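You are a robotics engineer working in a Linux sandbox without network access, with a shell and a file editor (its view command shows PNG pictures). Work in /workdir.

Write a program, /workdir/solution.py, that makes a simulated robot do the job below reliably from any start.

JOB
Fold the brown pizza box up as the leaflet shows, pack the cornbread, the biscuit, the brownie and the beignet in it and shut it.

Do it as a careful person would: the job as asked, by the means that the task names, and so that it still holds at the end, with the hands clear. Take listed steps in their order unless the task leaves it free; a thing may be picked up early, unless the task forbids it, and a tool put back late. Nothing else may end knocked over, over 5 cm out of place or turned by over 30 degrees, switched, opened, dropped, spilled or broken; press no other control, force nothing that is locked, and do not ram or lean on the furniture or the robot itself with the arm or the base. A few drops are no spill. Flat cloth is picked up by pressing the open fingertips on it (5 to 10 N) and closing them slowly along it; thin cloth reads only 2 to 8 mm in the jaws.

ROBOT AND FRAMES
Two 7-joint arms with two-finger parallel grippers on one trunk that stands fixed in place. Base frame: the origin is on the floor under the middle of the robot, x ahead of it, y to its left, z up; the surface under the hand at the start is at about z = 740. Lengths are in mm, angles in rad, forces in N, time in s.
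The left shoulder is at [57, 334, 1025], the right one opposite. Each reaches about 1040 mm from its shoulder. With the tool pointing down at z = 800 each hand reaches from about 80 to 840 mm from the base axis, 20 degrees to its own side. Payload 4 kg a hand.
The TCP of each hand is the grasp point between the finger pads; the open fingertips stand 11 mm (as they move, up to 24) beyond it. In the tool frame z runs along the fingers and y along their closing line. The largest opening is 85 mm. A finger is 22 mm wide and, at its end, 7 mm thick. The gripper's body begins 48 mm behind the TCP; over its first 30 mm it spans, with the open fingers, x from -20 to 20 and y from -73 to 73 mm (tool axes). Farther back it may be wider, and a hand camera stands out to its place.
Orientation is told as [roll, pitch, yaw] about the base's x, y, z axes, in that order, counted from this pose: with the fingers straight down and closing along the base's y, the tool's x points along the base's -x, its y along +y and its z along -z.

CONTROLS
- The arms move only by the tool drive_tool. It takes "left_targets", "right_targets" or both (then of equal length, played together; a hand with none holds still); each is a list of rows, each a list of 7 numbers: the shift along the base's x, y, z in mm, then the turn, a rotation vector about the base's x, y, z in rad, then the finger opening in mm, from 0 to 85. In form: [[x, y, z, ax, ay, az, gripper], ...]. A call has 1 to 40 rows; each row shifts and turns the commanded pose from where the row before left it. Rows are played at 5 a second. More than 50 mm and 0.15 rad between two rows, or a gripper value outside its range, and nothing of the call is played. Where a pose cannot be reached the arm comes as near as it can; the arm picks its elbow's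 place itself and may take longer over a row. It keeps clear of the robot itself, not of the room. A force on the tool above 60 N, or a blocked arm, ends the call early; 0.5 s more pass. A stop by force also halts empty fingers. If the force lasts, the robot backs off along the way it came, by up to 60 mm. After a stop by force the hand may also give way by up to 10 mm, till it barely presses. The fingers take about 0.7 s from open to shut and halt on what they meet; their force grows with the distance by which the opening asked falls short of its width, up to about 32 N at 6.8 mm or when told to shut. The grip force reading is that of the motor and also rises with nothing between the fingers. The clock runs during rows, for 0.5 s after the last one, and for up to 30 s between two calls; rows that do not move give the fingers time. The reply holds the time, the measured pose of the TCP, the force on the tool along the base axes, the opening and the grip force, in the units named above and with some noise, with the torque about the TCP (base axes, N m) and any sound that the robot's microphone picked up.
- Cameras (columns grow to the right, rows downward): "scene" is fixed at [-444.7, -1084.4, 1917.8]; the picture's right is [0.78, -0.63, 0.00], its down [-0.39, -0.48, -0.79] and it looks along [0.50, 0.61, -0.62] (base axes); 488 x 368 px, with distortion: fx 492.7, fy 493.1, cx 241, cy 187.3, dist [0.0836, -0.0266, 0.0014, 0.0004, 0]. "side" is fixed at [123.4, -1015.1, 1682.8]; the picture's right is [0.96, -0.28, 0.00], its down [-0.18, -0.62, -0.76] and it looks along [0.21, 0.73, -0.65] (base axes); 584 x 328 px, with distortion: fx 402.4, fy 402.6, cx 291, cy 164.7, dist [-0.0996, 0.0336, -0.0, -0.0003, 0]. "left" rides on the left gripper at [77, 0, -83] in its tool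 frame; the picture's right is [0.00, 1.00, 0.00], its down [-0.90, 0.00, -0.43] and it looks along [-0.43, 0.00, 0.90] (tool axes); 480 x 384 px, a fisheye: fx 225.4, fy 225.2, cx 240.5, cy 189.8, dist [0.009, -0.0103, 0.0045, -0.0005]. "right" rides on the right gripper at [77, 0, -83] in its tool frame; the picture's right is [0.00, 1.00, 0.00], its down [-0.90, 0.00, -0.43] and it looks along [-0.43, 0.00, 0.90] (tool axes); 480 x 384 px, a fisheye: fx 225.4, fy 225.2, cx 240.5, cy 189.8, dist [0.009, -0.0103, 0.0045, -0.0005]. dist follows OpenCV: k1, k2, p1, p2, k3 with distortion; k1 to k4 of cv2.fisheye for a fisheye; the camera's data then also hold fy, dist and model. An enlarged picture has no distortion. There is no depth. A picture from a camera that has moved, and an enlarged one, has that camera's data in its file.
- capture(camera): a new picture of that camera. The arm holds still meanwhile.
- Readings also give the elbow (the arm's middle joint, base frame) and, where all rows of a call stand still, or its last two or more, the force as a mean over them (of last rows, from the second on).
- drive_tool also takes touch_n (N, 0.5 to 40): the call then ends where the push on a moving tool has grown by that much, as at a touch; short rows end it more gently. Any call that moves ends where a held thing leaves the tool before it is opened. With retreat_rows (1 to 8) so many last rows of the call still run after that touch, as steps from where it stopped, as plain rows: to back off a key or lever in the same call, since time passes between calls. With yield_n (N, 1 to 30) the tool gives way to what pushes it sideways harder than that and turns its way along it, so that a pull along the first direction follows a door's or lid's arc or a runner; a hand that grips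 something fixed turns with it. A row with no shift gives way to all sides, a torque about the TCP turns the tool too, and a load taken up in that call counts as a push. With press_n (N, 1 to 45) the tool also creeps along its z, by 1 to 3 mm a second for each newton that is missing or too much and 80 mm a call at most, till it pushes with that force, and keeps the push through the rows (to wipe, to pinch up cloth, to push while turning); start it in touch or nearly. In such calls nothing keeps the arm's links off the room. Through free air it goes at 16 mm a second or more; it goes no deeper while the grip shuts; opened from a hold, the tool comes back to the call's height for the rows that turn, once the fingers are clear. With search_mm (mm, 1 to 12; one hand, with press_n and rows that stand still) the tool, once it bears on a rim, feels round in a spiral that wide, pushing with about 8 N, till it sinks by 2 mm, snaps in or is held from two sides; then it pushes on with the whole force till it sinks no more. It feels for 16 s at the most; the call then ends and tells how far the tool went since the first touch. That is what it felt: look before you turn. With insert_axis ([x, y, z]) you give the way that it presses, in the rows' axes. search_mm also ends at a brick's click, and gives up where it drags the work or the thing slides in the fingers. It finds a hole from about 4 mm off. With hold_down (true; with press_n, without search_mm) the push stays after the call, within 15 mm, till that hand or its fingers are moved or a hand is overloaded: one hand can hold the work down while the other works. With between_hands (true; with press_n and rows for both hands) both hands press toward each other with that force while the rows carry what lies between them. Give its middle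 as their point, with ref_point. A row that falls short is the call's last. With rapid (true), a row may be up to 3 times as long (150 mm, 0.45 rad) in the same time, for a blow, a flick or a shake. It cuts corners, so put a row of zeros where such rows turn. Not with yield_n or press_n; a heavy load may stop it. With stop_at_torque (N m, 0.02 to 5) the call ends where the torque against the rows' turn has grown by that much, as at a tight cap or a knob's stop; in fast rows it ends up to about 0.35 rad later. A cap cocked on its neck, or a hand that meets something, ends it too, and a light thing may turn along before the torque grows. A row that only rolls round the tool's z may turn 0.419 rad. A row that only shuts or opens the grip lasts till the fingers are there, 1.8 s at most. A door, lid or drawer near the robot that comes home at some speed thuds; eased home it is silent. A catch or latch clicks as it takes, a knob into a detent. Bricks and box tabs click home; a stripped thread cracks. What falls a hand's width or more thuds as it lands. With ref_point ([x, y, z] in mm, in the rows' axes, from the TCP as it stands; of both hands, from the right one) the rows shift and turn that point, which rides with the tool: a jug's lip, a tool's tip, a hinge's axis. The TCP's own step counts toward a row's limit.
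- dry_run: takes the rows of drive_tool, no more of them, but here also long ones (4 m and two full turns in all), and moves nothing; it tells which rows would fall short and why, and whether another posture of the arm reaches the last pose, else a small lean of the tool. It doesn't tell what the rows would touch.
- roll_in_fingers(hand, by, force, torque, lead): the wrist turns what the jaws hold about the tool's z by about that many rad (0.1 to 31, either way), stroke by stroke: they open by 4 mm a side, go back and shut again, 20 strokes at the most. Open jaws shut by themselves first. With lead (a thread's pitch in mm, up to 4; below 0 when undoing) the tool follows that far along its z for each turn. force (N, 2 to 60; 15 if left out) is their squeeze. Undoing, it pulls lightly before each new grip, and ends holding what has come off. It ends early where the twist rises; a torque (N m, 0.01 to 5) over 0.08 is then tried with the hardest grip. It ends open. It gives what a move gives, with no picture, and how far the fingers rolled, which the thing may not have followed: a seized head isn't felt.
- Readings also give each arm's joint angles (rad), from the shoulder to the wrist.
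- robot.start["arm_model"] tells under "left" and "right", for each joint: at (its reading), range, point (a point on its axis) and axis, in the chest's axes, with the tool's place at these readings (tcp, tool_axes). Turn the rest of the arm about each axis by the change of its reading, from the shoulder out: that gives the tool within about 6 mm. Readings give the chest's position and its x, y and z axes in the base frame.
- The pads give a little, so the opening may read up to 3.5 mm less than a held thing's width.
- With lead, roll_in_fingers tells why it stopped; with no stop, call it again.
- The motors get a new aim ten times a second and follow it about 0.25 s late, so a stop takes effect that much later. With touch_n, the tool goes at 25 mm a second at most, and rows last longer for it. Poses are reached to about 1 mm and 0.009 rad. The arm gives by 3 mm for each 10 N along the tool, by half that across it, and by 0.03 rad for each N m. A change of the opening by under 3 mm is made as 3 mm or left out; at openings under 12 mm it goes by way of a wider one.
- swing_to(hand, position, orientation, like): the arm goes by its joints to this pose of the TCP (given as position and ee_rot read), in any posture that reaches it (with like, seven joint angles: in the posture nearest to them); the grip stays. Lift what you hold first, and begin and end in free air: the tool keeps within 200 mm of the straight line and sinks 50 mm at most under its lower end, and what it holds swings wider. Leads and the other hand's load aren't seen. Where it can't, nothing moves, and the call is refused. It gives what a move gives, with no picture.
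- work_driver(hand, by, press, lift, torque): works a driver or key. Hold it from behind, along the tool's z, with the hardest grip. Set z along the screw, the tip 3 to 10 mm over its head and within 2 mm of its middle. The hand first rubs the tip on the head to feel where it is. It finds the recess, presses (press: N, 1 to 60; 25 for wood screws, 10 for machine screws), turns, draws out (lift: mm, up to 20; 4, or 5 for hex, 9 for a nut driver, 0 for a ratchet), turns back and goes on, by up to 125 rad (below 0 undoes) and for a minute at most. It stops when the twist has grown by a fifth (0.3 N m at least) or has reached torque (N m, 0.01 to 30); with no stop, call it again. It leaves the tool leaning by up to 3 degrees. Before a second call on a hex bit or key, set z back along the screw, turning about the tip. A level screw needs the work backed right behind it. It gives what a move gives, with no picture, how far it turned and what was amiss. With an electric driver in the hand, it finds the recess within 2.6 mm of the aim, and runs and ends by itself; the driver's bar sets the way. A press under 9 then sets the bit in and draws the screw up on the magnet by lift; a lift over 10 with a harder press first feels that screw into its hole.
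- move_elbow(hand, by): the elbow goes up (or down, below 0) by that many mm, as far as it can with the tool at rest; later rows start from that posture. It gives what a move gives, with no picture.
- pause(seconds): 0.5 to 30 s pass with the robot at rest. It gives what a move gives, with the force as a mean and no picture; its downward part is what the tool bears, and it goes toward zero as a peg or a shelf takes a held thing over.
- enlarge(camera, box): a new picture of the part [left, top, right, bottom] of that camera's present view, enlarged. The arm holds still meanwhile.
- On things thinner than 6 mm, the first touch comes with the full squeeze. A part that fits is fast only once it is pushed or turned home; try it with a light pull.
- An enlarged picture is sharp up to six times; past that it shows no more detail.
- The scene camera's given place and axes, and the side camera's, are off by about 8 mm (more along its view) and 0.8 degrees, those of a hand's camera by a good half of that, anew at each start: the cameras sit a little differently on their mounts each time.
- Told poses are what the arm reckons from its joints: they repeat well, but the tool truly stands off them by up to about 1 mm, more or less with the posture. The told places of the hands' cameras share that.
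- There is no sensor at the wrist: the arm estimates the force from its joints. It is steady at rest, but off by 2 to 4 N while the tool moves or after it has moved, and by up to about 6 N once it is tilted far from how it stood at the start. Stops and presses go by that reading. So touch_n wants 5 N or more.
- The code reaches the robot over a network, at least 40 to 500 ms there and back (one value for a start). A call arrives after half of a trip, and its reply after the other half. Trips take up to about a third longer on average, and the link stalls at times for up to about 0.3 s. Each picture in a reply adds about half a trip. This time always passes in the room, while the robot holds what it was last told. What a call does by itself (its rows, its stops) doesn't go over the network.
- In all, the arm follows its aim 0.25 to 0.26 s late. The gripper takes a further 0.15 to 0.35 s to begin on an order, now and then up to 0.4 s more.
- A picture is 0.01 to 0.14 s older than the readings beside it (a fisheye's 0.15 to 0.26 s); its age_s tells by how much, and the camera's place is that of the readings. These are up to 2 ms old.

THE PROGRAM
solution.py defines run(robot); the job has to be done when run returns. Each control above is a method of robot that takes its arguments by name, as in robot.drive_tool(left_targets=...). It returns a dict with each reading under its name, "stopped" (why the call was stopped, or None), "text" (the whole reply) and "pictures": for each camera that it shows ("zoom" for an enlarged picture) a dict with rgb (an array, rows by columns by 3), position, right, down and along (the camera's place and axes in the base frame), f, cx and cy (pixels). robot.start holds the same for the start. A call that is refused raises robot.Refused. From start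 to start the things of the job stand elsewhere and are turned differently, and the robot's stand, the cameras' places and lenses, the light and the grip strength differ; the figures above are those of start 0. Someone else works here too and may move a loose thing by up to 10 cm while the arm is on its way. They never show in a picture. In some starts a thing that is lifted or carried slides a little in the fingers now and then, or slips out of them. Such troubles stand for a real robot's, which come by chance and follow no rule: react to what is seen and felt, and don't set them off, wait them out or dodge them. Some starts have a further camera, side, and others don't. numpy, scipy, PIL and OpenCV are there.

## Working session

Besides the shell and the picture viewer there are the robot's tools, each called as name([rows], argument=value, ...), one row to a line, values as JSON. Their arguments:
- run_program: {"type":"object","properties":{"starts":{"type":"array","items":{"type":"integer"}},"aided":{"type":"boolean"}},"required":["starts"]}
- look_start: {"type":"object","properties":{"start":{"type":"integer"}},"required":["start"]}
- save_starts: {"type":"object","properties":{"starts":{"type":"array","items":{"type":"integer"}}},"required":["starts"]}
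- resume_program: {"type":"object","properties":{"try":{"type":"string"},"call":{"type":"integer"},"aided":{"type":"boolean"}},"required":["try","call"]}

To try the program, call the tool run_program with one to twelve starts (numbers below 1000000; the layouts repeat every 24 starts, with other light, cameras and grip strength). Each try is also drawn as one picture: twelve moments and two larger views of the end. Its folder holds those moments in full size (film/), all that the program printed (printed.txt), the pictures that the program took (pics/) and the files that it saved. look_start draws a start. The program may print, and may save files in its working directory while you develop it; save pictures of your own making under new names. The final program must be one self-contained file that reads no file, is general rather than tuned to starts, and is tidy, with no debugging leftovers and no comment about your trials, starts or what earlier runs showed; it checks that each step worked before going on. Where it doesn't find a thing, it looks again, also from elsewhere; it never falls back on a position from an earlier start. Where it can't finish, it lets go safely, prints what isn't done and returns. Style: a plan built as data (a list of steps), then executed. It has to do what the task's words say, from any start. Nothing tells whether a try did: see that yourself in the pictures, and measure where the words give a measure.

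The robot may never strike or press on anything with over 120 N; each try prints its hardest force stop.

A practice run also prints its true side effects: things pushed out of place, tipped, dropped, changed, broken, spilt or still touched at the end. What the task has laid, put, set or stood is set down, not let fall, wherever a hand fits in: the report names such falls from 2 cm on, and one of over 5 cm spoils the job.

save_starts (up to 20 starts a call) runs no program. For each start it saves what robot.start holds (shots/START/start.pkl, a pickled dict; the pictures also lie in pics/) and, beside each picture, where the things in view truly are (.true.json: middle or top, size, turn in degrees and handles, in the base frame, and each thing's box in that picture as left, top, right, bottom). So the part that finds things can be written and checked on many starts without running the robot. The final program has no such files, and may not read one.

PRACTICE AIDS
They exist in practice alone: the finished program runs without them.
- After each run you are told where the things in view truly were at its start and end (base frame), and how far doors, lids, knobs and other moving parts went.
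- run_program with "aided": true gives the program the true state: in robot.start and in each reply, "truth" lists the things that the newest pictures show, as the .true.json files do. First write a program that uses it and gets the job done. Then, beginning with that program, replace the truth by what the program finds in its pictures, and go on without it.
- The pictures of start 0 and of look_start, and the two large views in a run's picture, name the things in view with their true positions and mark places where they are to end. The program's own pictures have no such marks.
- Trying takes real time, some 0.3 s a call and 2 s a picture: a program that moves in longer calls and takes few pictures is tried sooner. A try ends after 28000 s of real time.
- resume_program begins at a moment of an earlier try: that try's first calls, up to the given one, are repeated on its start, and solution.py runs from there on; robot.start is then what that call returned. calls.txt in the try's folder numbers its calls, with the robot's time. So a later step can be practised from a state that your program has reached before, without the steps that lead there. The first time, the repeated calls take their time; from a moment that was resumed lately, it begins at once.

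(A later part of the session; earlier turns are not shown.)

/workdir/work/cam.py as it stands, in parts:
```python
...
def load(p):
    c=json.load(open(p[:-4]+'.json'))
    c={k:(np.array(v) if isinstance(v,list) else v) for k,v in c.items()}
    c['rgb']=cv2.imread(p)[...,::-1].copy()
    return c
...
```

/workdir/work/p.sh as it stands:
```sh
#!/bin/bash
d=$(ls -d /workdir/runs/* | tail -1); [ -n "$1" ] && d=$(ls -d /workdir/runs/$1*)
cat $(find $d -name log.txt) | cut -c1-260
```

View /workdir/work/m_right0.png

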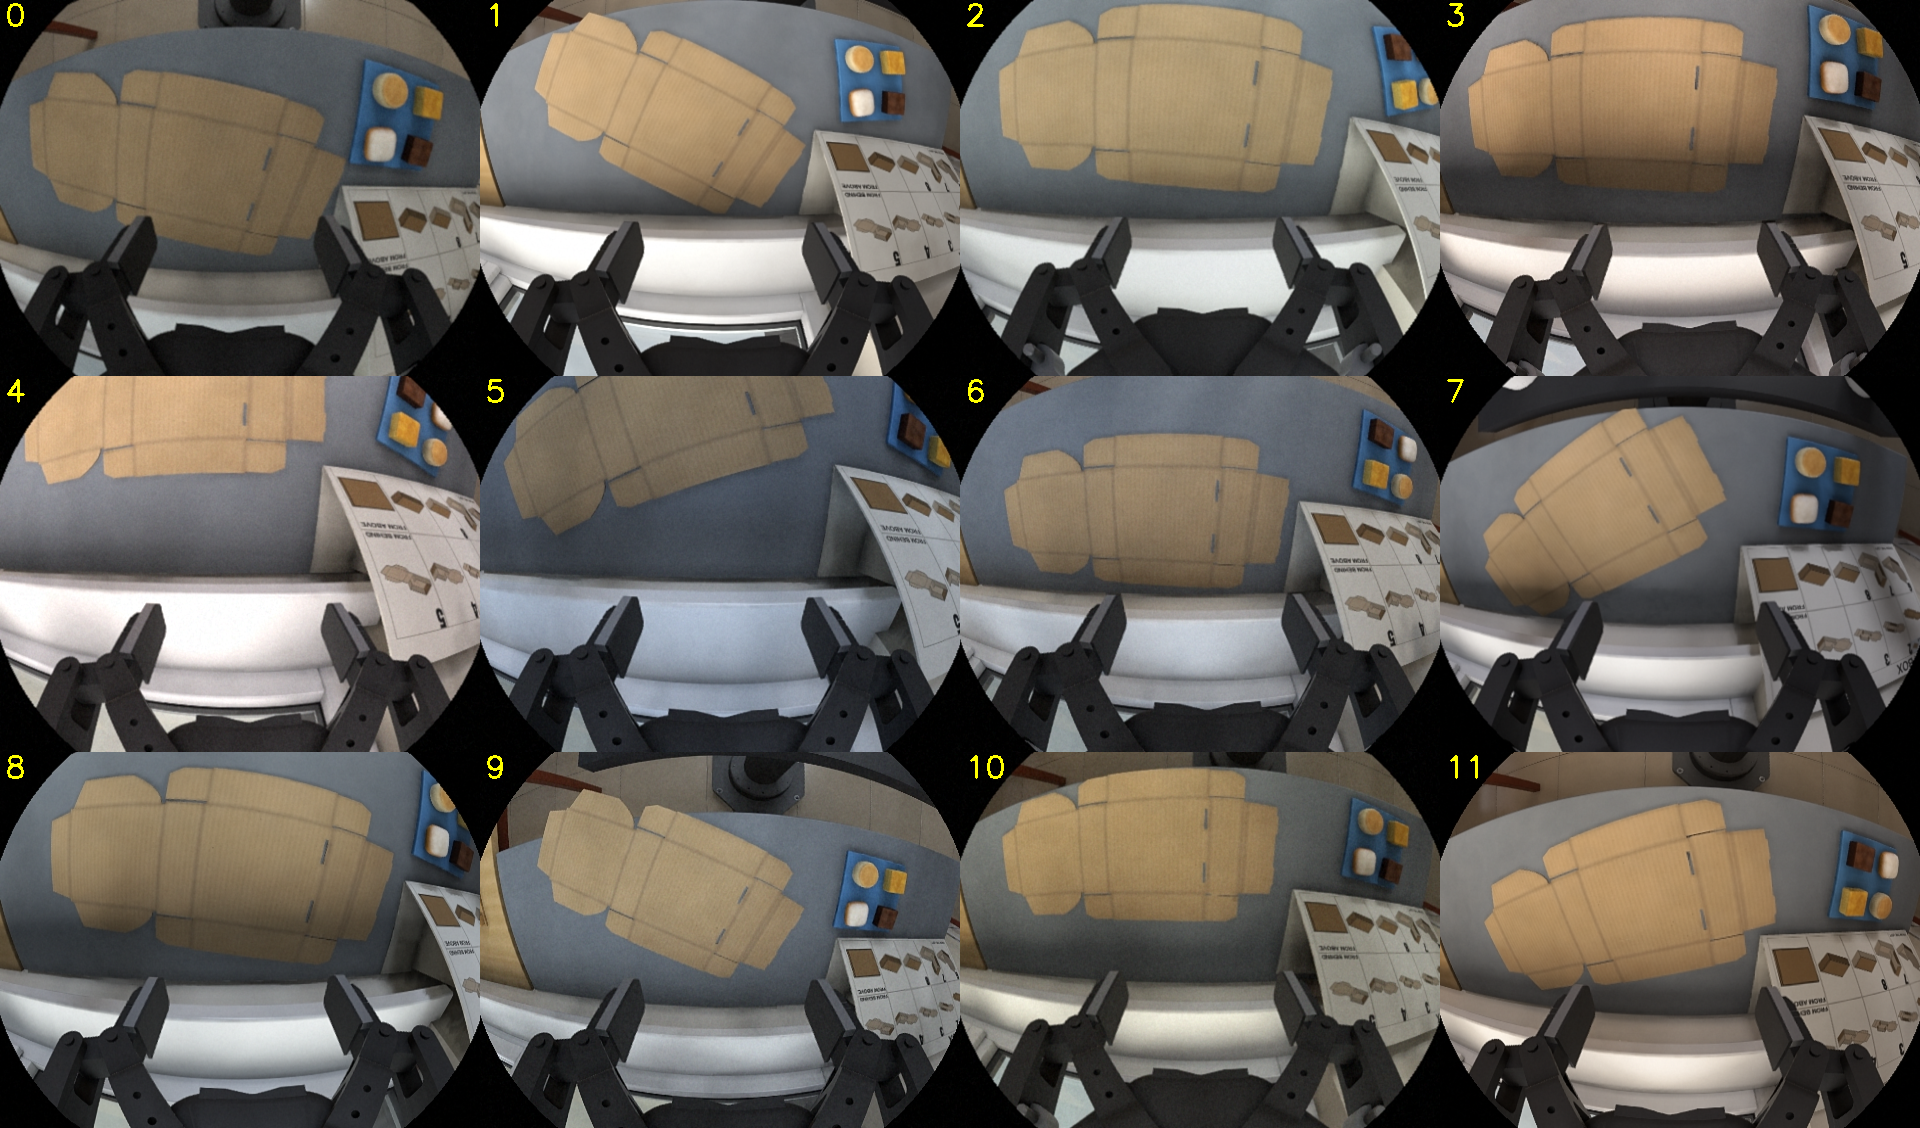

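```bash
cd /workdir; cat > work/tab.py <<'E'
import json,glob,pickle,numpy as np
for s in range(24):
    T={}
    for f in glob.glob(f'shots/{s}/pics/*.true.json'):
        for t in json.load(open(f))['things']: T[t['name']]=t
    st=pickle.load(open(f'shots/{s}/start.pkl','rb'))
    b=T['brown pizza box']; lf=T.get('box leaflet',{})
    oth={n:(t.get('centre'),t.get('size'),t.get('yaw')) for n,t in T.items() if 'pizza box' not in n and n not in('box leaflet','cornbread','biscuit','brownie','beignet')}
    print(s,'box',b['centre'][:2],round(b['yaw']%360-180),'leaf',lf.get('centre'),lf.get('yaw'),oth,[ (n[:3],T[n]['centre'][:2],T[n]['size']) for n in('cornbread','biscuit','brownie','beignet') if n in T],list(st['pictures']),np.round(st['left_position']),np.round(st['right_position']))
E
python3 work/tab.py | sed 's/\.0//g'
```

```text
0 box [518, -96] -14 leaf [636, 332, 873] -91 {} [('cor', [377, 259], [48, 48, 28]), ('bis', [372, 175], [53, 53, 31]), ('bro', [462, 255], [50, 46, 24]), ('bei', [457, 170], [54, 54, 29])] ['scene', 'right', 'left', 'side'] [ 459.  290. 1076.] [457. -43. 972.]
1 box [494, -295] -29 leaf [591, 148, 873] -91 {'blue serving board': ([376, 61, 745], [165, 165, 10], -81)} [('cor', [327, 97], [48, 48, 28]), ('bis', [340, 13], [53, 53, 31]), ('bro', [411, 110], [50, 46, 24]), ('bei', [424, 26], [54, 54, 29])] ['scene', 'right', 'left', 'side'] [ 450.   88. 1029.] [ 490. -235. 1067.]
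2 box [432, -233] -6 leaf [539, 235, 873] -90 {} [('cor', [380, 136], [48, 48, 28]), ('bis', [356, 218], [53, 53, 31]), ('bro', [298, 112], [50, 46, 24]), ('bei', [274, 194], [54, 54, 29])] ['scene', 'right', 'left', 'side'] [ 502.  208. 1032.] [ 497. -220.  973.]
3 box [474, -191] -4 leaf [584, 280, 873] -92 {} [('cor', [322, 203], [48, 48, 28]), ('bis', [323, 118], [53, 53, 31]), ('bro', [407, 204], [50, 46, 24]), ('bei', [408, 119], [54, 54, 29])] ['scene', 'right', 'left', 'side'] [ 463.  285. 1029.] [ 528. -127.  996.]
4 box [319, -231] -1 leaf [539, 185, 873] -90 {'blue serving board': ([324, 170, 745], [165, 165, 10], 76)} [('cor', [354, 118], [48, 48, 28]), ('bis', [375, 200], [53, 53, 31]), ('bro', [272, 139], [50, 46, 24]), ('bei', [293, 221], [54, 54, 29])] ['scene', 'right', 'left', 'side'] [ 420.  186. 1079.] [ 521. -152. 1012.]
5 box [343, -198] 17 leaf [539, 235, 873] -90 {'door lever': ([672, 661, 1021], None, None)} [('cor', [369, 254], [48, 48, 28]), ('bis', [285, 268], [53, 53, 31]), ('bro', [355, 170], [50, 46, 24]), ('bei', [271, 184], [54, 54, 29])] ['scene', 'right', 'left', 'side'] [ 520.  383. 1055.] [ 525. -140.  985.]
6 box [524, -257] -3 leaf [589, 185, 873] -90 {'blue serving board': ([381, 179, 745], [165, 165, 10], 83)} [('cor', [418, 132], [48, 48, 28]), ('bis', [428, 216], [53, 53, 31]), ('bro', [334, 141], [50, 46, 24]), ('bei', [344, 226], [54, 54, 29])] ['scene', 'right', 'left', 'side'] [ 517.  169. 1016.] [ 507. -195. 1035.]
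7 box [384, -175] 27 leaf [533, 293, 873] -88 {'blue serving board': ([323, 229, 745], [165, 165, 10], -92)} [('cor', [282, 273], [48, 48, 28]), ('bis', [280, 188], [53, 53, 31]), ('bro', [367, 270], [50, 46, 24]), ('bei', [365, 185], [54, 54, 29])] ['scene', 'right', 'left', 'side'] [ 440.  319. 1060.] [ 375.  -32. 1037.]
8 box [495, -123] -10 leaf [589, 335, 873] -90 {} [('cor', [338, 275], [48, 48, 28]), ('bis', [326, 191], [53, 53, 31]), ('bro', [422, 263], [50, 46, 24]), ('bei', [410, 179], [54, 54, 29])] ['scene', 'right', 'left', 'side'] [ 536.  325. 1000.] [ 522. -149.  981.]
9 box [463, -234] -25 leaf [639, 285, 873] -90 {'blue serving board': ([438, 144, 745], [165, 165, 10], -93)} [('cor', [398, 188], [48, 48, 28]), ('bis', [394, 104], [53, 53, 31]), ('bro', [483, 184], [50, 46, 24]), ('bei', [479, 99], [54, 54, 29])] ['scene', 'right', 'left', 'side'] [ 422.  185. 1081.] [ 425. -174. 1074.]
10 box [445, -264] -2 leaf [624, 192, 873] -92 {'blue serving board': ([409, 176, 745], [165, 165, 10], -95)} [('cor', [370, 222], [48, 48, 28]), ('bis', [363, 137], [53, 53, 31]), ('bro', [455, 215], [50, 46, 24]), ('bei', [448, 130], [54, 54, 29])] ['scene', 'right', 'left', 'side'] [ 493.  228. 1015.] [ 511. -185. 1048.]
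11 box [538, -241] 14 leaf [677, 169, 873] -87 {'blue serving board': ([470, 171, 745], [165, 165, 10], 89)} [('cor', [512, 128], [48, 48, 28]), ('bis', [513, 213], [53, 53, 31]), ('bro', [427, 130], [50, 46, 24]), ('bei', [428, 215], [54, 54, 29])] ['scene', 'right', 'left', 'side'] [498. 296. 999.] [ 510. -187. 1011.]
12 box [496, -210] -26 leaf [639, 235, 873] -90 {'blue serving board': ([421, 181, 745], [165, 165, 10], 166)} [('cor', [472, 212], [48, 48, 28]), ('bis', [390, 232], [53, 53, 31]), ('bro', [452, 129], [50, 46, 24]), ('bei', [369, 150], [54, 54, 29])] ['scene', 'right', 'left', 'side'] [507. 196. 980.] [ 435. -148. 1060.]
13 box [453, -252] -5 leaf [590, 238, 873] -89 {'blue serving board': ([369, 171, 745], [165, 165, 10], -76)} [('cor', [318, 201], [48, 48, 28]), ('bis', [339, 119], [53, 53, 31]), ('bro', [400, 222], [50, 46, 24]), ('bei', [421, 140], [54, 54, 29])] ['scene', 'right', 'left', 'side'] [ 496.  224. 1005.] [ 495. -226. 1059.]
14 box [450, -93] 26 leaf [581, 333, 873] -94 {'blue serving board': ([360, 217, 745], [165, 165, 10], 86)} [('cor', [399, 171], [48, 48, 28]), ('bis', [405, 256], [53, 53, 31]), ('bro', [314, 177], [50, 46, 24]), ('bei', [321, 262], [54, 54, 29])] ['scene', 'right', 'left', 'side'] [536. 316. 999.] [ 532. -112. 1015.]
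15 box [353, -334] 5 leaf [539, 135, 873] -90 {'blue serving board': ([321, 86, 745], [165, 165, 10], 75)} [('cor', [350, 34], [48, 48, 28]), ('bis', [373, 116], [53, 53, 31]), ('bro', [268, 57], [50, 46, 24]), ('bei', [291, 139], [54, 54, 29])] ['scene', 'right', 'left', 'side'] [ 455.   69. 1063.] [ 475. -264. 1014.]
16 box [403, -255] -6 leaf [539, 235, 873] -90 {'door lever': ([672, 662, 1021], None, None)} [('cor', [378, 295], [48, 48, 28]), ('bis', [293, 294], [53, 53, 31]), ('bro', [379, 210], [50, 46, 24]), ('bei', [294, 209], [54, 54, 29])] ['scene', 'right', 'left', 'side'] [ 568.  408. 1013.] [ 530. -120. 1003.]
17 box [509, -154] -19 leaf [632, 291, 873] -87 {'blue serving board': ([424, 206, 745], [165, 165, 10], 90)} [('cor', [466, 164], [48, 48, 28]), ('bis', [466, 249], [53, 53, 31]), ('bro', [381, 164], [50, 46, 24]), ('bei', [381, 249], [54, 54, 29])] ['scene', 'right', 'left', 'side'] [ 449.  305. 1057.] [ 446. -115. 1044.]
18 box [471, -170] -23 leaf [588, 288, 873] -92 {} [('cor', [328, 187], [48, 48, 28]), ('bis', [341, 103], [53, 53, 31]), ('bro', [412, 199], [50, 46, 24]), ('bei', [425, 115], [54, 54, 29])] ['scene', 'right', 'left', 'side'] [ 488.  239. 1067.] [ 517. -166.  984.]
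19 box [455, -216] -3 leaf [587, 237, 873] -91 {'blue serving board': ([380, 127, 745], [165, 165, 10], -86)} [('cor', [335, 167], [48, 48, 28]), ('bis', [341, 82], [53, 53, 31]), ('bro', [420, 173], [50, 46, 24]), ('bei', [426, 88], [54, 54, 29])] ['scene', 'right', 'left', 'side'] [516. 170. 995.] [ 419. -189. 1082.]
20 box [418, -133] 7 leaf [593, 334, 873] -90 {'blue serving board': ([381, 223, 745], [165, 165, 10], -89)} [('cor', [337, 265], [48, 48, 28]), ('bis', [339, 180], [53, 53, 31]), ('bro', [422, 267], [50, 46, 24]), ('bei', [424, 182], [54, 54, 29])] ['scene', 'right', 'left', 'side'] [ 471.  271. 1018.] [ 519. -161. 1026.]
21 box [425, -194] 29 leaf [589, 285, 873] -90 {'blue serving board': ([379, 172, 745], [165, 165, 10], -85)} [('cor', [333, 211], [48, 48, 28]), ('bis', [340, 126], [53, 53, 31]), ('bro', [418, 218], [50, 46, 24]), ('bei', [425, 133], [54, 54, 29])] ['scene', 'right', 'left', 'side'] [554. 293. 975.] [ 491. -234. 1062.]
22 box [432, -214] -30 leaf [588, 229, 873] -90 {'blue serving board': ([369, 161, 745], [165, 165, 10], -82)} [('cor', [321, 197], [48, 48, 28]), ('bis', [332, 113], [53, 53, 31]), ('bro', [405, 208], [50, 46, 24]), ('bei', [417, 124], [54, 54, 29])] ['scene', 'right', 'left', 'side'] [ 484.  248. 1072.] [ 528. -125. 1015.]
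23 box [411, -116] 2 leaf [542, 334, 873] -90 {'blue serving board': ([316, 252, 745], [165, 165, 10], -175)} [('cor', [354, 299], [48, 48, 28]), ('bis', [270, 291], [53, 53, 31]), ('bro', [362, 214], [50, 46, 24]), ('bei', [278, 206], [54, 54, 29])] ['scene', 'right', 'left', 'side'] [ 435.  419. 1049.] [ 377.   -3. 1066.]
```

```bash
cd /workdir; for r in 018 019 020 021 022; do echo "== $r"; work/p.sh $r | cut -c1-200; done; cat work/e12.py work/e13.py
```

```text
== 018
dragged t51 l tip[  0.1 119.8  58.5] F[-0.8  0.4  0.3] w0 j7 -1.4 e[ 0.2 -0.2 -1.5] [0.1 0.3 0.1] r tip[  -1.3 -231.3   59.8] F[-0.9 -0.6 -1.7] w0 j7 -0.5 e[-1.2 -1.3 -0.2] [-0.1  0.2 -0.3] |  box[467
dragged t57 l tip[ -0.4 120.3  59.7] F[ 0.3 -0.8 -1.1] w0 j7 -1.4 e[-0.3  0.3 -0.3] [ 0.   0.4 -0. ] r tip[  -0.8 -231.    59.5] F[-1.6  0.  -0.5] w0 j7 -0.5 e[-0.7 -1.1 -0.5] [0.1 0.2 0. ] |  box[467
in t65 l tip[-19.5   9.    4.9] F[-14.4   9.4  35.8] w0 j7 -1.4 e[-3.2 -0.8 21.6] [-0.6  0.6 -0.3] r tip[145.8 -12.7   0.1] F[18.6  0.5  0.8] w0 j7 -1.2 e[10.2 -2.7  4.9] [-0.1 -1.5 -0.2] | LS1 box[46
lift t68 r tip[126.4 -13.   41.5] F[10.2 -0.3  6.9] w0 j7 -1.2 e[ 6.  -2.9  6. ] [-0.2 -0.9 -0.2] | LS51 box[468.0, -202.0, 741.0] 179.0 t0 |
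rel t70 r tip[158.7 -12.6   0.3] F[-0.4 -0.2 -0.6] w0 j7 -1.2 e[-1.1 -2.5  0.6] [-0.2  0.4 -0.2] | LS21 box[470.0, -203.0, 741.0] 179.0 t0 |
seat t74 r tip[119.6 -10.4  32.5] F[ 3.   1.1 -0.2] w0 j7 -1.1 e[ 0.6 -0.4  0.7] [ 0.  -0.1 -0.2] | LS72 box[470.0, -203.0, 741.0] 179.0 t0 |
a90 t75 r tip[100.5 -11.4  42.3] F[ 2.6  0.7 -2.6] w0 j7 -1.0 e[ 0.1 -1.3  0. ] [-0.2  0.1 -0.1] | LS92 box[470.0, -204.0, 741.0] 179.0 t0 |
pk t85 r tip[ 63.1 -11.4  30.4] F[ 5.2 -0.3  3.9] w0 j7 -0.8 | LS139 LBE-9 LFE-9 box[470.0, -204.0, 741.0] 179.0 t0 |
free t89 l tip[-16.3  10.4  67.6] F[ 0.6 -1.2 -0.6] w0 j7 -1.5 e[-0.3  0.4 -0.1] [0.1 0.2 0. ] | LS82 LBE-1 LFE-1 box[470.0, -203.0, 741.0] 179.0 t0 |
in t97 l tip[-145.2    8.9   -1.4] F[-14.7   5.7   8.2] w0 j7 -1.9 e[-9.7 -1.1  3.4] [-0.   1.3  0. ] r tip[ 19.5 -11.5   6.2] F[-3.8 -1.2 35.5] w0 j7 -0.5 e[ 3.2 -1.7 17.3] [ 0.4 -0.7  0.1] | LS82 LB
lift t99 l tip[-128.4    9.1   36.1] F[-11.4   1.4   3.5] w0 j7 -1.9 e[-7.9 -1.   0.6] [ 0.1  1.2 -0.1] | RS44 LS82 LBE-1 LFE-1 box[472.0, -203.0, 741.0] 179.0 t0 |
rel t102 l tip[-160.    10.2   -1. ] F[0.1 0.9 0.8] w0 j7 -1.9 e[ 0.2  0.2 -0.7] [-0.   0.3  0. ] | RS17 LS82 LBE-1 LFE-1 box[472.0, -203.0, 741.0] 179.0 t0 |
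seat t105 l tip[-122.8    8.4   31.9] F[-4.5 -2.8  1.1] w0 j7 -1.8 e[-3.7 -1.5  0.1] [-0.2  0.3 -0.2] | RS62 LS82 LBE-1 LFE-1 box[472.0, -203.0, 741.0] 179.0 t0 |
a90 t106 l tip[-103.3    9.5   40.8] F[-5.1 -1.7 -0.7] w0 j7 -1.7 e[-2.6 -0.4 -1.5] [-0.2  0.3 -0.3] | RS84 LS82 LBE-1 LFE-1 box[472.0, -203.0, 741.0] 179.0 t0 |
pk t117 l tip[-61.8   8.9  28.9] F[-3.3 -0.4  4.6] w0 j7 -1.5 | RS136 LS82 RFE-4 LBE-1 RBE-4 LFE-1 box[472.0, -203.0, 741.0] 179.0 t0 |
free t121 r tip[ 15.2 -12.1  67.2] F[-0.4 -0.3  0.1] w0 j7 -0.6 e[-0.8 -2.  -0.5] [-0.2  0.1 -0.1] | RS80 LS82 LBE-1 RFE-1 RBE-1 LFE-1 box[470.0, -203.0, 741.0] 179.0 t0 |
epk t141 r tip[ 43.1 -66.   22.3] F[-0.9 -0.1  0.7] w0 j7 -0.8 | LBE131 LS82 RS80 LFE-1 RFE-1 RBE-1 box[471.0, -204.0, 741.0] 179.0 t0 |
epk t159 r tip[-45.1 -65.9  22.4] F[-0.3 -1.1 -0.2] w0 j7 -0.6 | RBE133 RS81 LS81 LBE77 RFE-1 LFE-1 box[471.0, -204.0, 741.0] 179.0 t0 |
ears t163 l tip[-0.3 39.9 96.4] F[-1.  -1.3 -0.2] w0 j7 -1.6 e[-0.2 -0.  -0.1] [-0.2  0.2 -0.1] | RBE79 RS79 LS81 RFE-1 LFE-1 LBE77 box[471.0, -204.0, 741.0] 179.0 t0 |
epk t184 l tip[44.7 64.4 21.8] F[-0.5  1.   1.7] w0 j7 -1.7 | LFE133 LBE77 RBE79 LS82 RS79 RFE-1 box[471.0, -203.0, 741.0] 179.0 t0 |
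epk t202 l tip[-44.6  64.5  22. ] F[ 0.7 -0.3  1.3] w0 j7 -1.6 | RFE134 RBE79 LBE77 RS81 LS79 LFE79 box[472.0, -203.0, 741.0] 179.0 t0 |
ears t206 r tip[ -1.3 -41.8  96.1] F[-0.9 -0.2 -1. ] w0 j7 -0.8 e[-1.2 -1.7 -0.3] [-0.1  0.4 -0.2] | RFE79 RBE79 LBE77 RS79 LS79 LFE79 box[471.0, -204.0, 741.0] 179.0 t0 |
ready t210 l tip[  0.9 200.2 119.5] F[ 1.9 -1.3 -0.2] w0 j7 -0.4 r tip[ -1.8 -41.2  96.5] F[-1.7 -0.4 -0.7] w0 j7 -0.8 | RBE79 LBE77 RS79 LS79 LFE79 RFE79 box[471.0, -204.0, 741.0] 179.0 t0 |
in t217 l tip[  1.3 212.1  -1.2] F[-2.  12.6 11.5] w0 j7 -0.3 e[1.3 8.2 3.6] [1.  0.1 0.4] r tip[ -1.1 -21.1   4.3] F[-9.4 -6.4 34.4] w0 j7 -0.6 e[-1.1 -3.9 14.7] [-0.4  0.3 -0.3] | RBE79 LBE77 RS79 L
a8 t219 l tip[  1.3 210.2  14.4] F[1.5 9.3 2.2] w0 j7 -0.3 e[ 1.3  7.3 -0.6] [0.9 0.1 0.4] | IW5 WT5 RBE79 LBE77 RS79 LS79 FW3 LFE79 RFE79 box[471.0, -204.0, 741.0] 179.0 t0 |
a16 t220 l tip[  1.5 206.1  29.4] F[1.3 8.7 1. ] w0 j7 -0.3 e[ 1.5  6.3 -0.7] [0.9 0.1 0.4] | IW9 WT9 RBE79 LBE77 RS79 LS79 FW7 LFE79 RFE79 box[471.0, -204.0, 741.0] 179.0 t0 |
a24 t221 l tip[  1.5 200.1  44. ] F[2.5 7.1 1.5] w0 j7 -0.3 e[ 1.5  5.3 -0.5] [0.8 0.1 0.4] | IW11 WT12 RBE79 LBE77 RS79 LS79 FW12 LFE79 RFE79 box[471.0, -204.0, 741.0] 179.0 t0 |
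a32 t224 l tip[  0.5 188.5  57.4] F[1.2 0.4 0.5] w0 j7 -0.4 e[ 0.6  0.9 -0.6] [0.3 0.1 0. ] | IW-1 WT-1 RBE79 LBE77 RS79 LS79 FW1 LFE79 RFE79 box[471.0, -204.0, 741.0] 179.0 t0 |
a40 t225 l tip[  0.7 179.3  70. ] F[ 0.2  1.6 -0.9] w0 j7 -0.4 e[ 0.7  0.3 -0.4] [0.3 0.1 0. ] | RBE79 LBE77 IW-1 RS79 LS79 WT-1 FW1 LFE79 RFE79 box[472.0, -204.0, 741.0] 179.0 t0 |
rel t226 l tip[  0.8 227.4  75.2] F[-1.1 -0.8  1.6] w0 j7 -0.3 e[0.8 0.3 0.5] [0.2 0.1 0.1] | RBE79 LBE77 RS79 LS79 IW-1 WT-1 RFE79 LFE79 FW1 box[472.0, -204.0, 741.0] 179.0 t0 |
== 019
in t217 l[0.4,211.9,-1.3] F[-3,15,13] w0 e[1,10,3] r[0.9,-30.1,4.3] F[-9,-5,38] w0 e[1,-3,17] | LBE77 LFE79 LS79 RBE79 RFE79 RS79 box(471,-204,741,179.0,0)
lift t220 l[0.4,180.0,48.3] F[-1,7,9] w0 e[0,4,4] | IW53 WT14
rel t223 l[-1.4,227.8,7.2] F[0,1,2] w0 e[-1,1,-1] | IW22 WT2
f1 t226 l[-1.1,191.5,42.4] F[1,2,-0] w0 e[-1,2,0] | FW7 IW44 WT11 box(472,-204,741,179.0,0)
f2 t228 l[-1.7,152.9,76.4] F[-1,3,1] w0 e[-2,1,1] | FW31 IW49 WT14
f3 t231 l[-1.6,88.6,78.7] F[-2,3,5] w38 e[-2,1,1] | FW83 IW48 LFE88 LS77 RFE88 RS77 WT13
r1 t232 l[-1.4,75.7,63.0] F[-2,1,8] w39 e[-1,-0,4] | FW88 IW67 LFE90 RFE90 WT14
r2 t233 l[-1.2,75.2,56.5] F[-3,1,12] w39 e[-1,-1,8] | FW89 IW81 LS78 RFE91 WT8
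r3 t235 l[-0.9,73.1,51.8] F[-5,5,24] w40 e[-1,-2,18] | FW91 IW91 LFE92 LS79 RFE93 RS79
r4 t237 l[-0.4,71.1,45.1] F[-9,7,40] w46 e[-1,-3,26] | FW90 IW103 LFE91 LS80 RFE91 RS81 WT9
w30 t239 l[-0.4,75.8,42.0] F[-10,7,40] w34 e[-1,-3,25] | FW91 IW107 LS82 RS82 WT16
w22 t240 l[-0.1,78.4,37.8] F[-6,2,32] w30 e[-0,-4,20] | FW90 IW113 LFE90 LS83 RFE90 RS83 WT20
w16 t242 l[-0.3,79.6,34.6] F[-4,-2,27] w28 e[-0,-6,17] | IW115 LS84 RS84 WT24
w12 t243 l[-0.1,81.4,31.1] F[-2,-5,21] w25 e[-0,-6,14] | IW116 LS85 RS85 WT31
w5 t245 l[-0.1,84.9,25.8] F[-0,-2,14] w17 e[-0,-3,9] | IW120 LS87 RS87 WT43
dn t247 l[0.3,88.8,20.5] F[-3,4,20] w9 e[0,1,12] | LS88 RS88 WT59
open t255 l[0.3,88.6,21.3] F[0,-1,2] w31 e[0,1,11] | FW89 IW110 WT51 box(473,-204,741,179.0,0)
up t257 l[-1.1,88.6,95.5] F[-0,-0,-0] w31 e[-1,0,-1] r[0.4,-27.5,96.9] F[-2,0,0] w0 e[0,-0,0] | BW4 FW81 IW83 LFE88 LS87 RBE78 RFE88 RS87 WT36 box(472,-191,774,179.0,10)
== 020
pre t249 r[-70.5,89.3,69.7] F[1,-4,-3] w0 e[-2,0,-18] | BW-1 FW90 IW119 LBE77 LFE90 LS88 RBE78 RFE90 RS88 WT60 box(474,-204,742,179.0,0)
z62 t251 r[-70.9,91.3,60.5] F[-7,-5,30] w0 e[-2,2,-5] | IW98 LS89 RS89 WT82 box(473,-204,742,179.0,1) heard: click, click
z54 t252 r[-70.7,91.5,59.8] F[-11,-8,45] w0 e[-2,2,3] | BW-2 IW90 WT90 box(473,-204,743,179.0,1)
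z48 t254 r[-70.1,92.6,61.1] F[-3,-1,6] w0 e[-2,3,10] | BW-1 IW86 LS90 RS90 WT94 box(474,-204,742,179.0,1) stops so far: 1, the hardest at 61 N stopped in row 2 (right hand): the force on the tool pass
z42 t255 r[-68.5,89.9,58.6] F[-9,-5,35] w0 e[-0,0,13] | WT95 box(474,-204,743,179.0,1) stops so far: 1, the hardest at 61 N
z36 t256 r[-68.2,90.1,58.3] F[-12,-7,49] w0 e[0,0,19] | BW-2 stops so far: 1, the hardest at 61 N
held t265 l[2.0,89.3,14.8] F[2,2,3] w10 r[-67.4,90.4,58.1] F[-10,-6,48] w0 | BW-1 box(474,-203,743,179.0,1) stops so far: 1, the hardest at 61 N
off t266 r[-69.3,87.8,84.7] F[-3,-3,-2] w0 e[-1,-1,-3] | box(474,-203,742,179.0,0) stops so far: 1, the hardest at 61 N
open t268 l[1.6,89.3,14.6] F[2,3,2] w20 e[2,1,-6] | BW0 WT94 box(474,-202,742,179.0,0) stops so far: 1, the hardest at 61 N
open t270 l[1.4,89.5,17.7] F[2,3,2] w50 e[2,1,-7] |  stops so far: 1, the hardest at 61 N
== 021
slid t270 l[-0.7,197.4,17.0] F[-2,-2,-0] w10 e[-0,-2,1] | BW-1 FW90 IW86 LBE77 LFE90 LS90 RBE78 RS90 WT95 box(477,-95,744,179.0,0)
w t278 l[0.3,-150.1,149.6] F[-0,1,0] w0 r[0.5,-300.1,150.1] F[-1,-1,-1] w0 | BW0 WT94 box(477,-94,741,179.0,0)
in t285 l[-132.8,-231.7,-0.9] F[-14,3,8] w0 e[-10,-2,3] r[20.5,-248.9,6.1] F[-4,3,35] w0 e[4,1,18] | box(477,-94,742,179.0,0)
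lift t288 l[-114.9,-231.8,34.4] F[-10,2,6] w0 e[-8,-2,2] | RLW50 box(478,-94,741,179.0,0)
rel t290 l[-135.3,-229.1,33.8] F[1,2,0] w0 e[12,1,33] | RLW21 box(478,-94,742,179.0,0) left hand out of reach, approached as far as the arm can: row 4 (row 4: the arm would meet the other arm; short b
a90 t295 l[-99.3,-231.8,33.0] F[-3,-1,-1] w0 e[-3,-2,-2] | RLW83
pk t305 l[-60.9,-232.8,19.8] F[-1,-1,5] w0 | RLW146 box(478,-94,741,179.0,0)
free t309 r[16.1,-250.1,66.7] F[-2,-0,-2] w0 e[0,-0,-1] | RLW86 WT93 box(477,-95,742,179.0,0)
in t319 l[-18.0,-235.7,4.8] F[-10,11,36] w0 e[-2,-4,29] r[134.1,-251.1,0.7] F[21,-3,-2] w0 e[11,-1,5] | LLW1 box(479,-99,742,179.0,0)
lift t322 r[113.9,-251.3,37.9] F[9,-1,6] w0 e[7,-1,6] | LLW56
rel t324 r[146.7,-250.1,-0.1] F[-0,-1,-0] w0 e[-0,-0,0] | LLW25
a90 t327 r[97.0,-249.1,35.2] F[3,1,-2] w0 e[1,1,1] | LLW90 box(480,-100,742,179.0,0)
pk t338 r[60.5,-249.1,19.9] F[2,-0,1] w0 | LLW152
free t342 l[-15.6,-230.3,67.9] F[-1,0,2] w0 e[1,1,0] | LLW90 box(480,-98,742,179.0,0)
in t355 l[3.2,-219.4,5.0] F[-7,13,33] w0 e[2,-1,27] r[0.5,-373.8,-0.5] F[-2,-22,6] w0 e[0,-14,4] | box(482,-102,741,179.0,0)
lift t358 r[0.5,-352.1,38.1] F[-6,-12,12] w0 e[0,-7,7] | LF58 box(483,-101,742,179.0,0)
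rel t360 r[0.5,-383.0,0.2] F[-0,-0,-0] w0 e[0,2,0] | LF26 box(483,-103,741,179.0,0)
a90 t364 r[0.2,-333.4,34.3] F[-0,-2,-2] w0 e[0,1,1] | LF96 box(483,-103,742,179.0,0)
pk t366 r[0.9,-317.9,34.1] F[-0,-3,-1] w0 | LF115
free t370 l[0.4,-219.1,68.8] F[1,-0,1] w0 e[-0,-1,1] | LF58 box(482,-102,742,179.0,0)
== 022
pinch t380 r[-0.3,-328.1,15.7] F[-2,-1,-1] w3 e[-0,0,1] | FW90 IW86 LF58 LFE90 LLW90 LS90 RLW86 RS90 WT93 box(483,-102,741,179.0,0)
e45 t385 r[-0.2,-248.7,178.6] F[-1,4,-7] w3 e[-0,2,-1] | IW92 LBE79 LF50 LS89 RBE79 RS89 WT87 box(484,-106,744,178.0,1) lid32
e92 t389 r[0.8,-77.6,247.1] F[4,-1,-8] w3 e[1,-1,1] | BW78 IW99 LBE89 LF18 LS88 RS88 WT80 lid17
e52 t401 r[-0.1,-225.2,200.4] F[0,4,-7] w3 e[-0,3,2] | LBE86 LF53 LS89 RBE86 RS89 box(484,-106,741,178.0,0) lid10
free t405 l[-0.4,19.7,68.0] F[-1,2,-1] w0 e[-0,-1,0] r[0.1,-207.1,254.5] F[-1,-1,-0] w30 e[0,0,-0] | BW34 LBE84 LF49 RBE84 box(484,-105,741,178.0,0)
held t415 l[0.6,78.8,63.4] F[-5,3,30] w0 r[-0.8,-236.9,124.3] F[-3,-1,0] w0 | BW33 WT81 lid15
a90 t418 r[-0.2,-110.2,141.6] F[-2,-1,-1] w30 e[-0,0,-0] | BW69 IW95 RBE88 WT84 lid31
a120 t420 r[-0.2,-84.3,109.4] F[-2,-1,-0] w71 e[-0,0,-0] | BW85 IW94 LBE89 RBE89 WT86 lid37
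a140 t422 r[0.3,-72.9,84.8] F[-1,-1,1] w85 e[0,0,-0] | BW90 LBE90 RBE90 RLW87 lid49
a160 t423 r[0.9,-60.5,68.1] F[-4,-7,12] w86 e[1,-2,5] | BW85 IW93 LBE89 LF35 RBE89 WT87 lid70
away t426 l[0.1,140.1,77.5] F[1,-0,0] w0 e[0,-1,-0] | BW90 IW92 LBE90 LF36 RBE90 RLW88 box(484,-101,741,178.0,0) lid69
tuck t429 l[1.0,88.9,60.0] F[1,4,-0] w0 e[1,1,-0] | BW85 LBE89 LF95 RBE89 box(485,-102,741,178.0,0) lid71
a168 t430 r[1.6,-55.4,54.4] F[-1,-2,4] w86 e[2,-1,1] | BW86 LF103 lid79
a175 t432 r[1.6,-54.7,47.4] F[-2,-4,7] w86 e[2,-1,4] | BW87 LF104 LLW89 lid84
off t433 l[0.0,141.6,97.5] F[-0,-0,-1] w0 e[0,1,0] | LF91 box(484,-98,741,178.0,0) lid87
a186 t435 r[1.0,-54.0,32.6] F[-3,1,9] w86 e[1,0,3] | BW88 LBE90 LS90 RBE90 box(484,-99,741,178.0,0) lid94
rel t447 r[1.1,-75.0,118.6] F[-2,-0,-0] w85 e[1,-0,-0] | LF86 box(484,-102,741,178.0,0)
wait t458 | 
wait t469 | 
wait t479 | 
def run(robot):
    g=Rig(robot); g.shot('right'); g.box()
    drag(g,465,-200); drag(g,465,-200)
    side(g,1); side(g,-1)
    ears(g,-1); ears(g,1)
    g.go(left=g.pose((0,200,120),lean2(270,0,0),0)); g.aim('left',180)
    g.shot('left'); g.box(); g.rep('ready')
    R=lean2(180,0,2); RH=lean2(90,0,-15); ov=10
    P=lambda v,z:g.pose((0,v,z),R,0,(0,7,0))
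    g.go(left=P(215,90),right=g.pose((0,-20,90),RH,0))
    g.go(left=P(214,12),right=g.pose((0,-20,18),RH,0))
    press(g,'right',35,dict(left=P(214,-4.5)))
    g.go(left=P(206.5-ov,-4.5),right=shift(g,'right',(0,3,0)),step=3,tag='in')
    for a in range(0,40,8):
        g.go(left=[P(91.5+(115-ov)*np.cos(t),(115-ov*.5)*np.sin(t)) for t in np.radians([a+2,a+4,a+6,a+8])],step=6,tag=f'a{a+8}')
    g.go(left=P(220,75),step=10,tag='rel')
def run(robot):
    g=Rig(robot); g.shot('left'); g.box()
    front(g)
```

```bash
cd /workdir; ls runs/022_start9 runs/022_start9/pics | head -70; tail -5 runs/022_start9/calls.txt | cut -c1-300
```

```text
runs/022_start9:
calls.txt
film
film.png
log.txt
pics
printed.txt
solution.py

runs/022_start9/pics:
217_right.json
217_right.png
218_right.json
218_right.png
231_left.json
231_left.png
241_scene.json
241_scene.png
242_zoom.json
242_zoom.png
244_zoom.json
244_zoom.png
247_zoom.json
247_zoom.png
252_zoom.json
252_zoom.png
260_zoom.json
260_zoom.png
209 447.4 s drive_tool
210 458.0 s pause
211 468.6 s pause
212 479.2 s pause
213 479.3 s enlarge
```

```bash
cd /workdir; python3 - <<'E'
import cv2,numpy as np,glob
f=[sorted(glob.glob('runs/019_start9/pics/*left.png'))[0],sorted(glob.glob('runs/021_start9/pics/*right.png'))[0],'runs/022_start9/pics/218_right.png','runs/022_start9/pics/231_left.png']+sorted(glob.glob('runs/023_start9/pics/*left.png'))[1:3]+sorted(glob.glob('runs/023_start9/pics/*left.png'))[-2:]
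print(f)
ims=[cv2.resize(cv2.imread(x),(480,384)) for x in f]
cv2.imwrite('work/m.png',np.vstack([np.hstack(ims[:4]),np.hstack(ims[4:8])]))
E
```

```text
['runs/019_start9/pics/116_left.png', 'runs/021_start9/pics/168_right.png', 'runs/022_start9/pics/218_right.png', 'runs/022_start9/pics/231_left.png', 'runs/023_start9/pics/234_left.png', 'runs/023_start9/pics/236_left.png', 'runs/023_start9/pics/305_left.png', 'runs/023_start9/pics/331_left.png']
```

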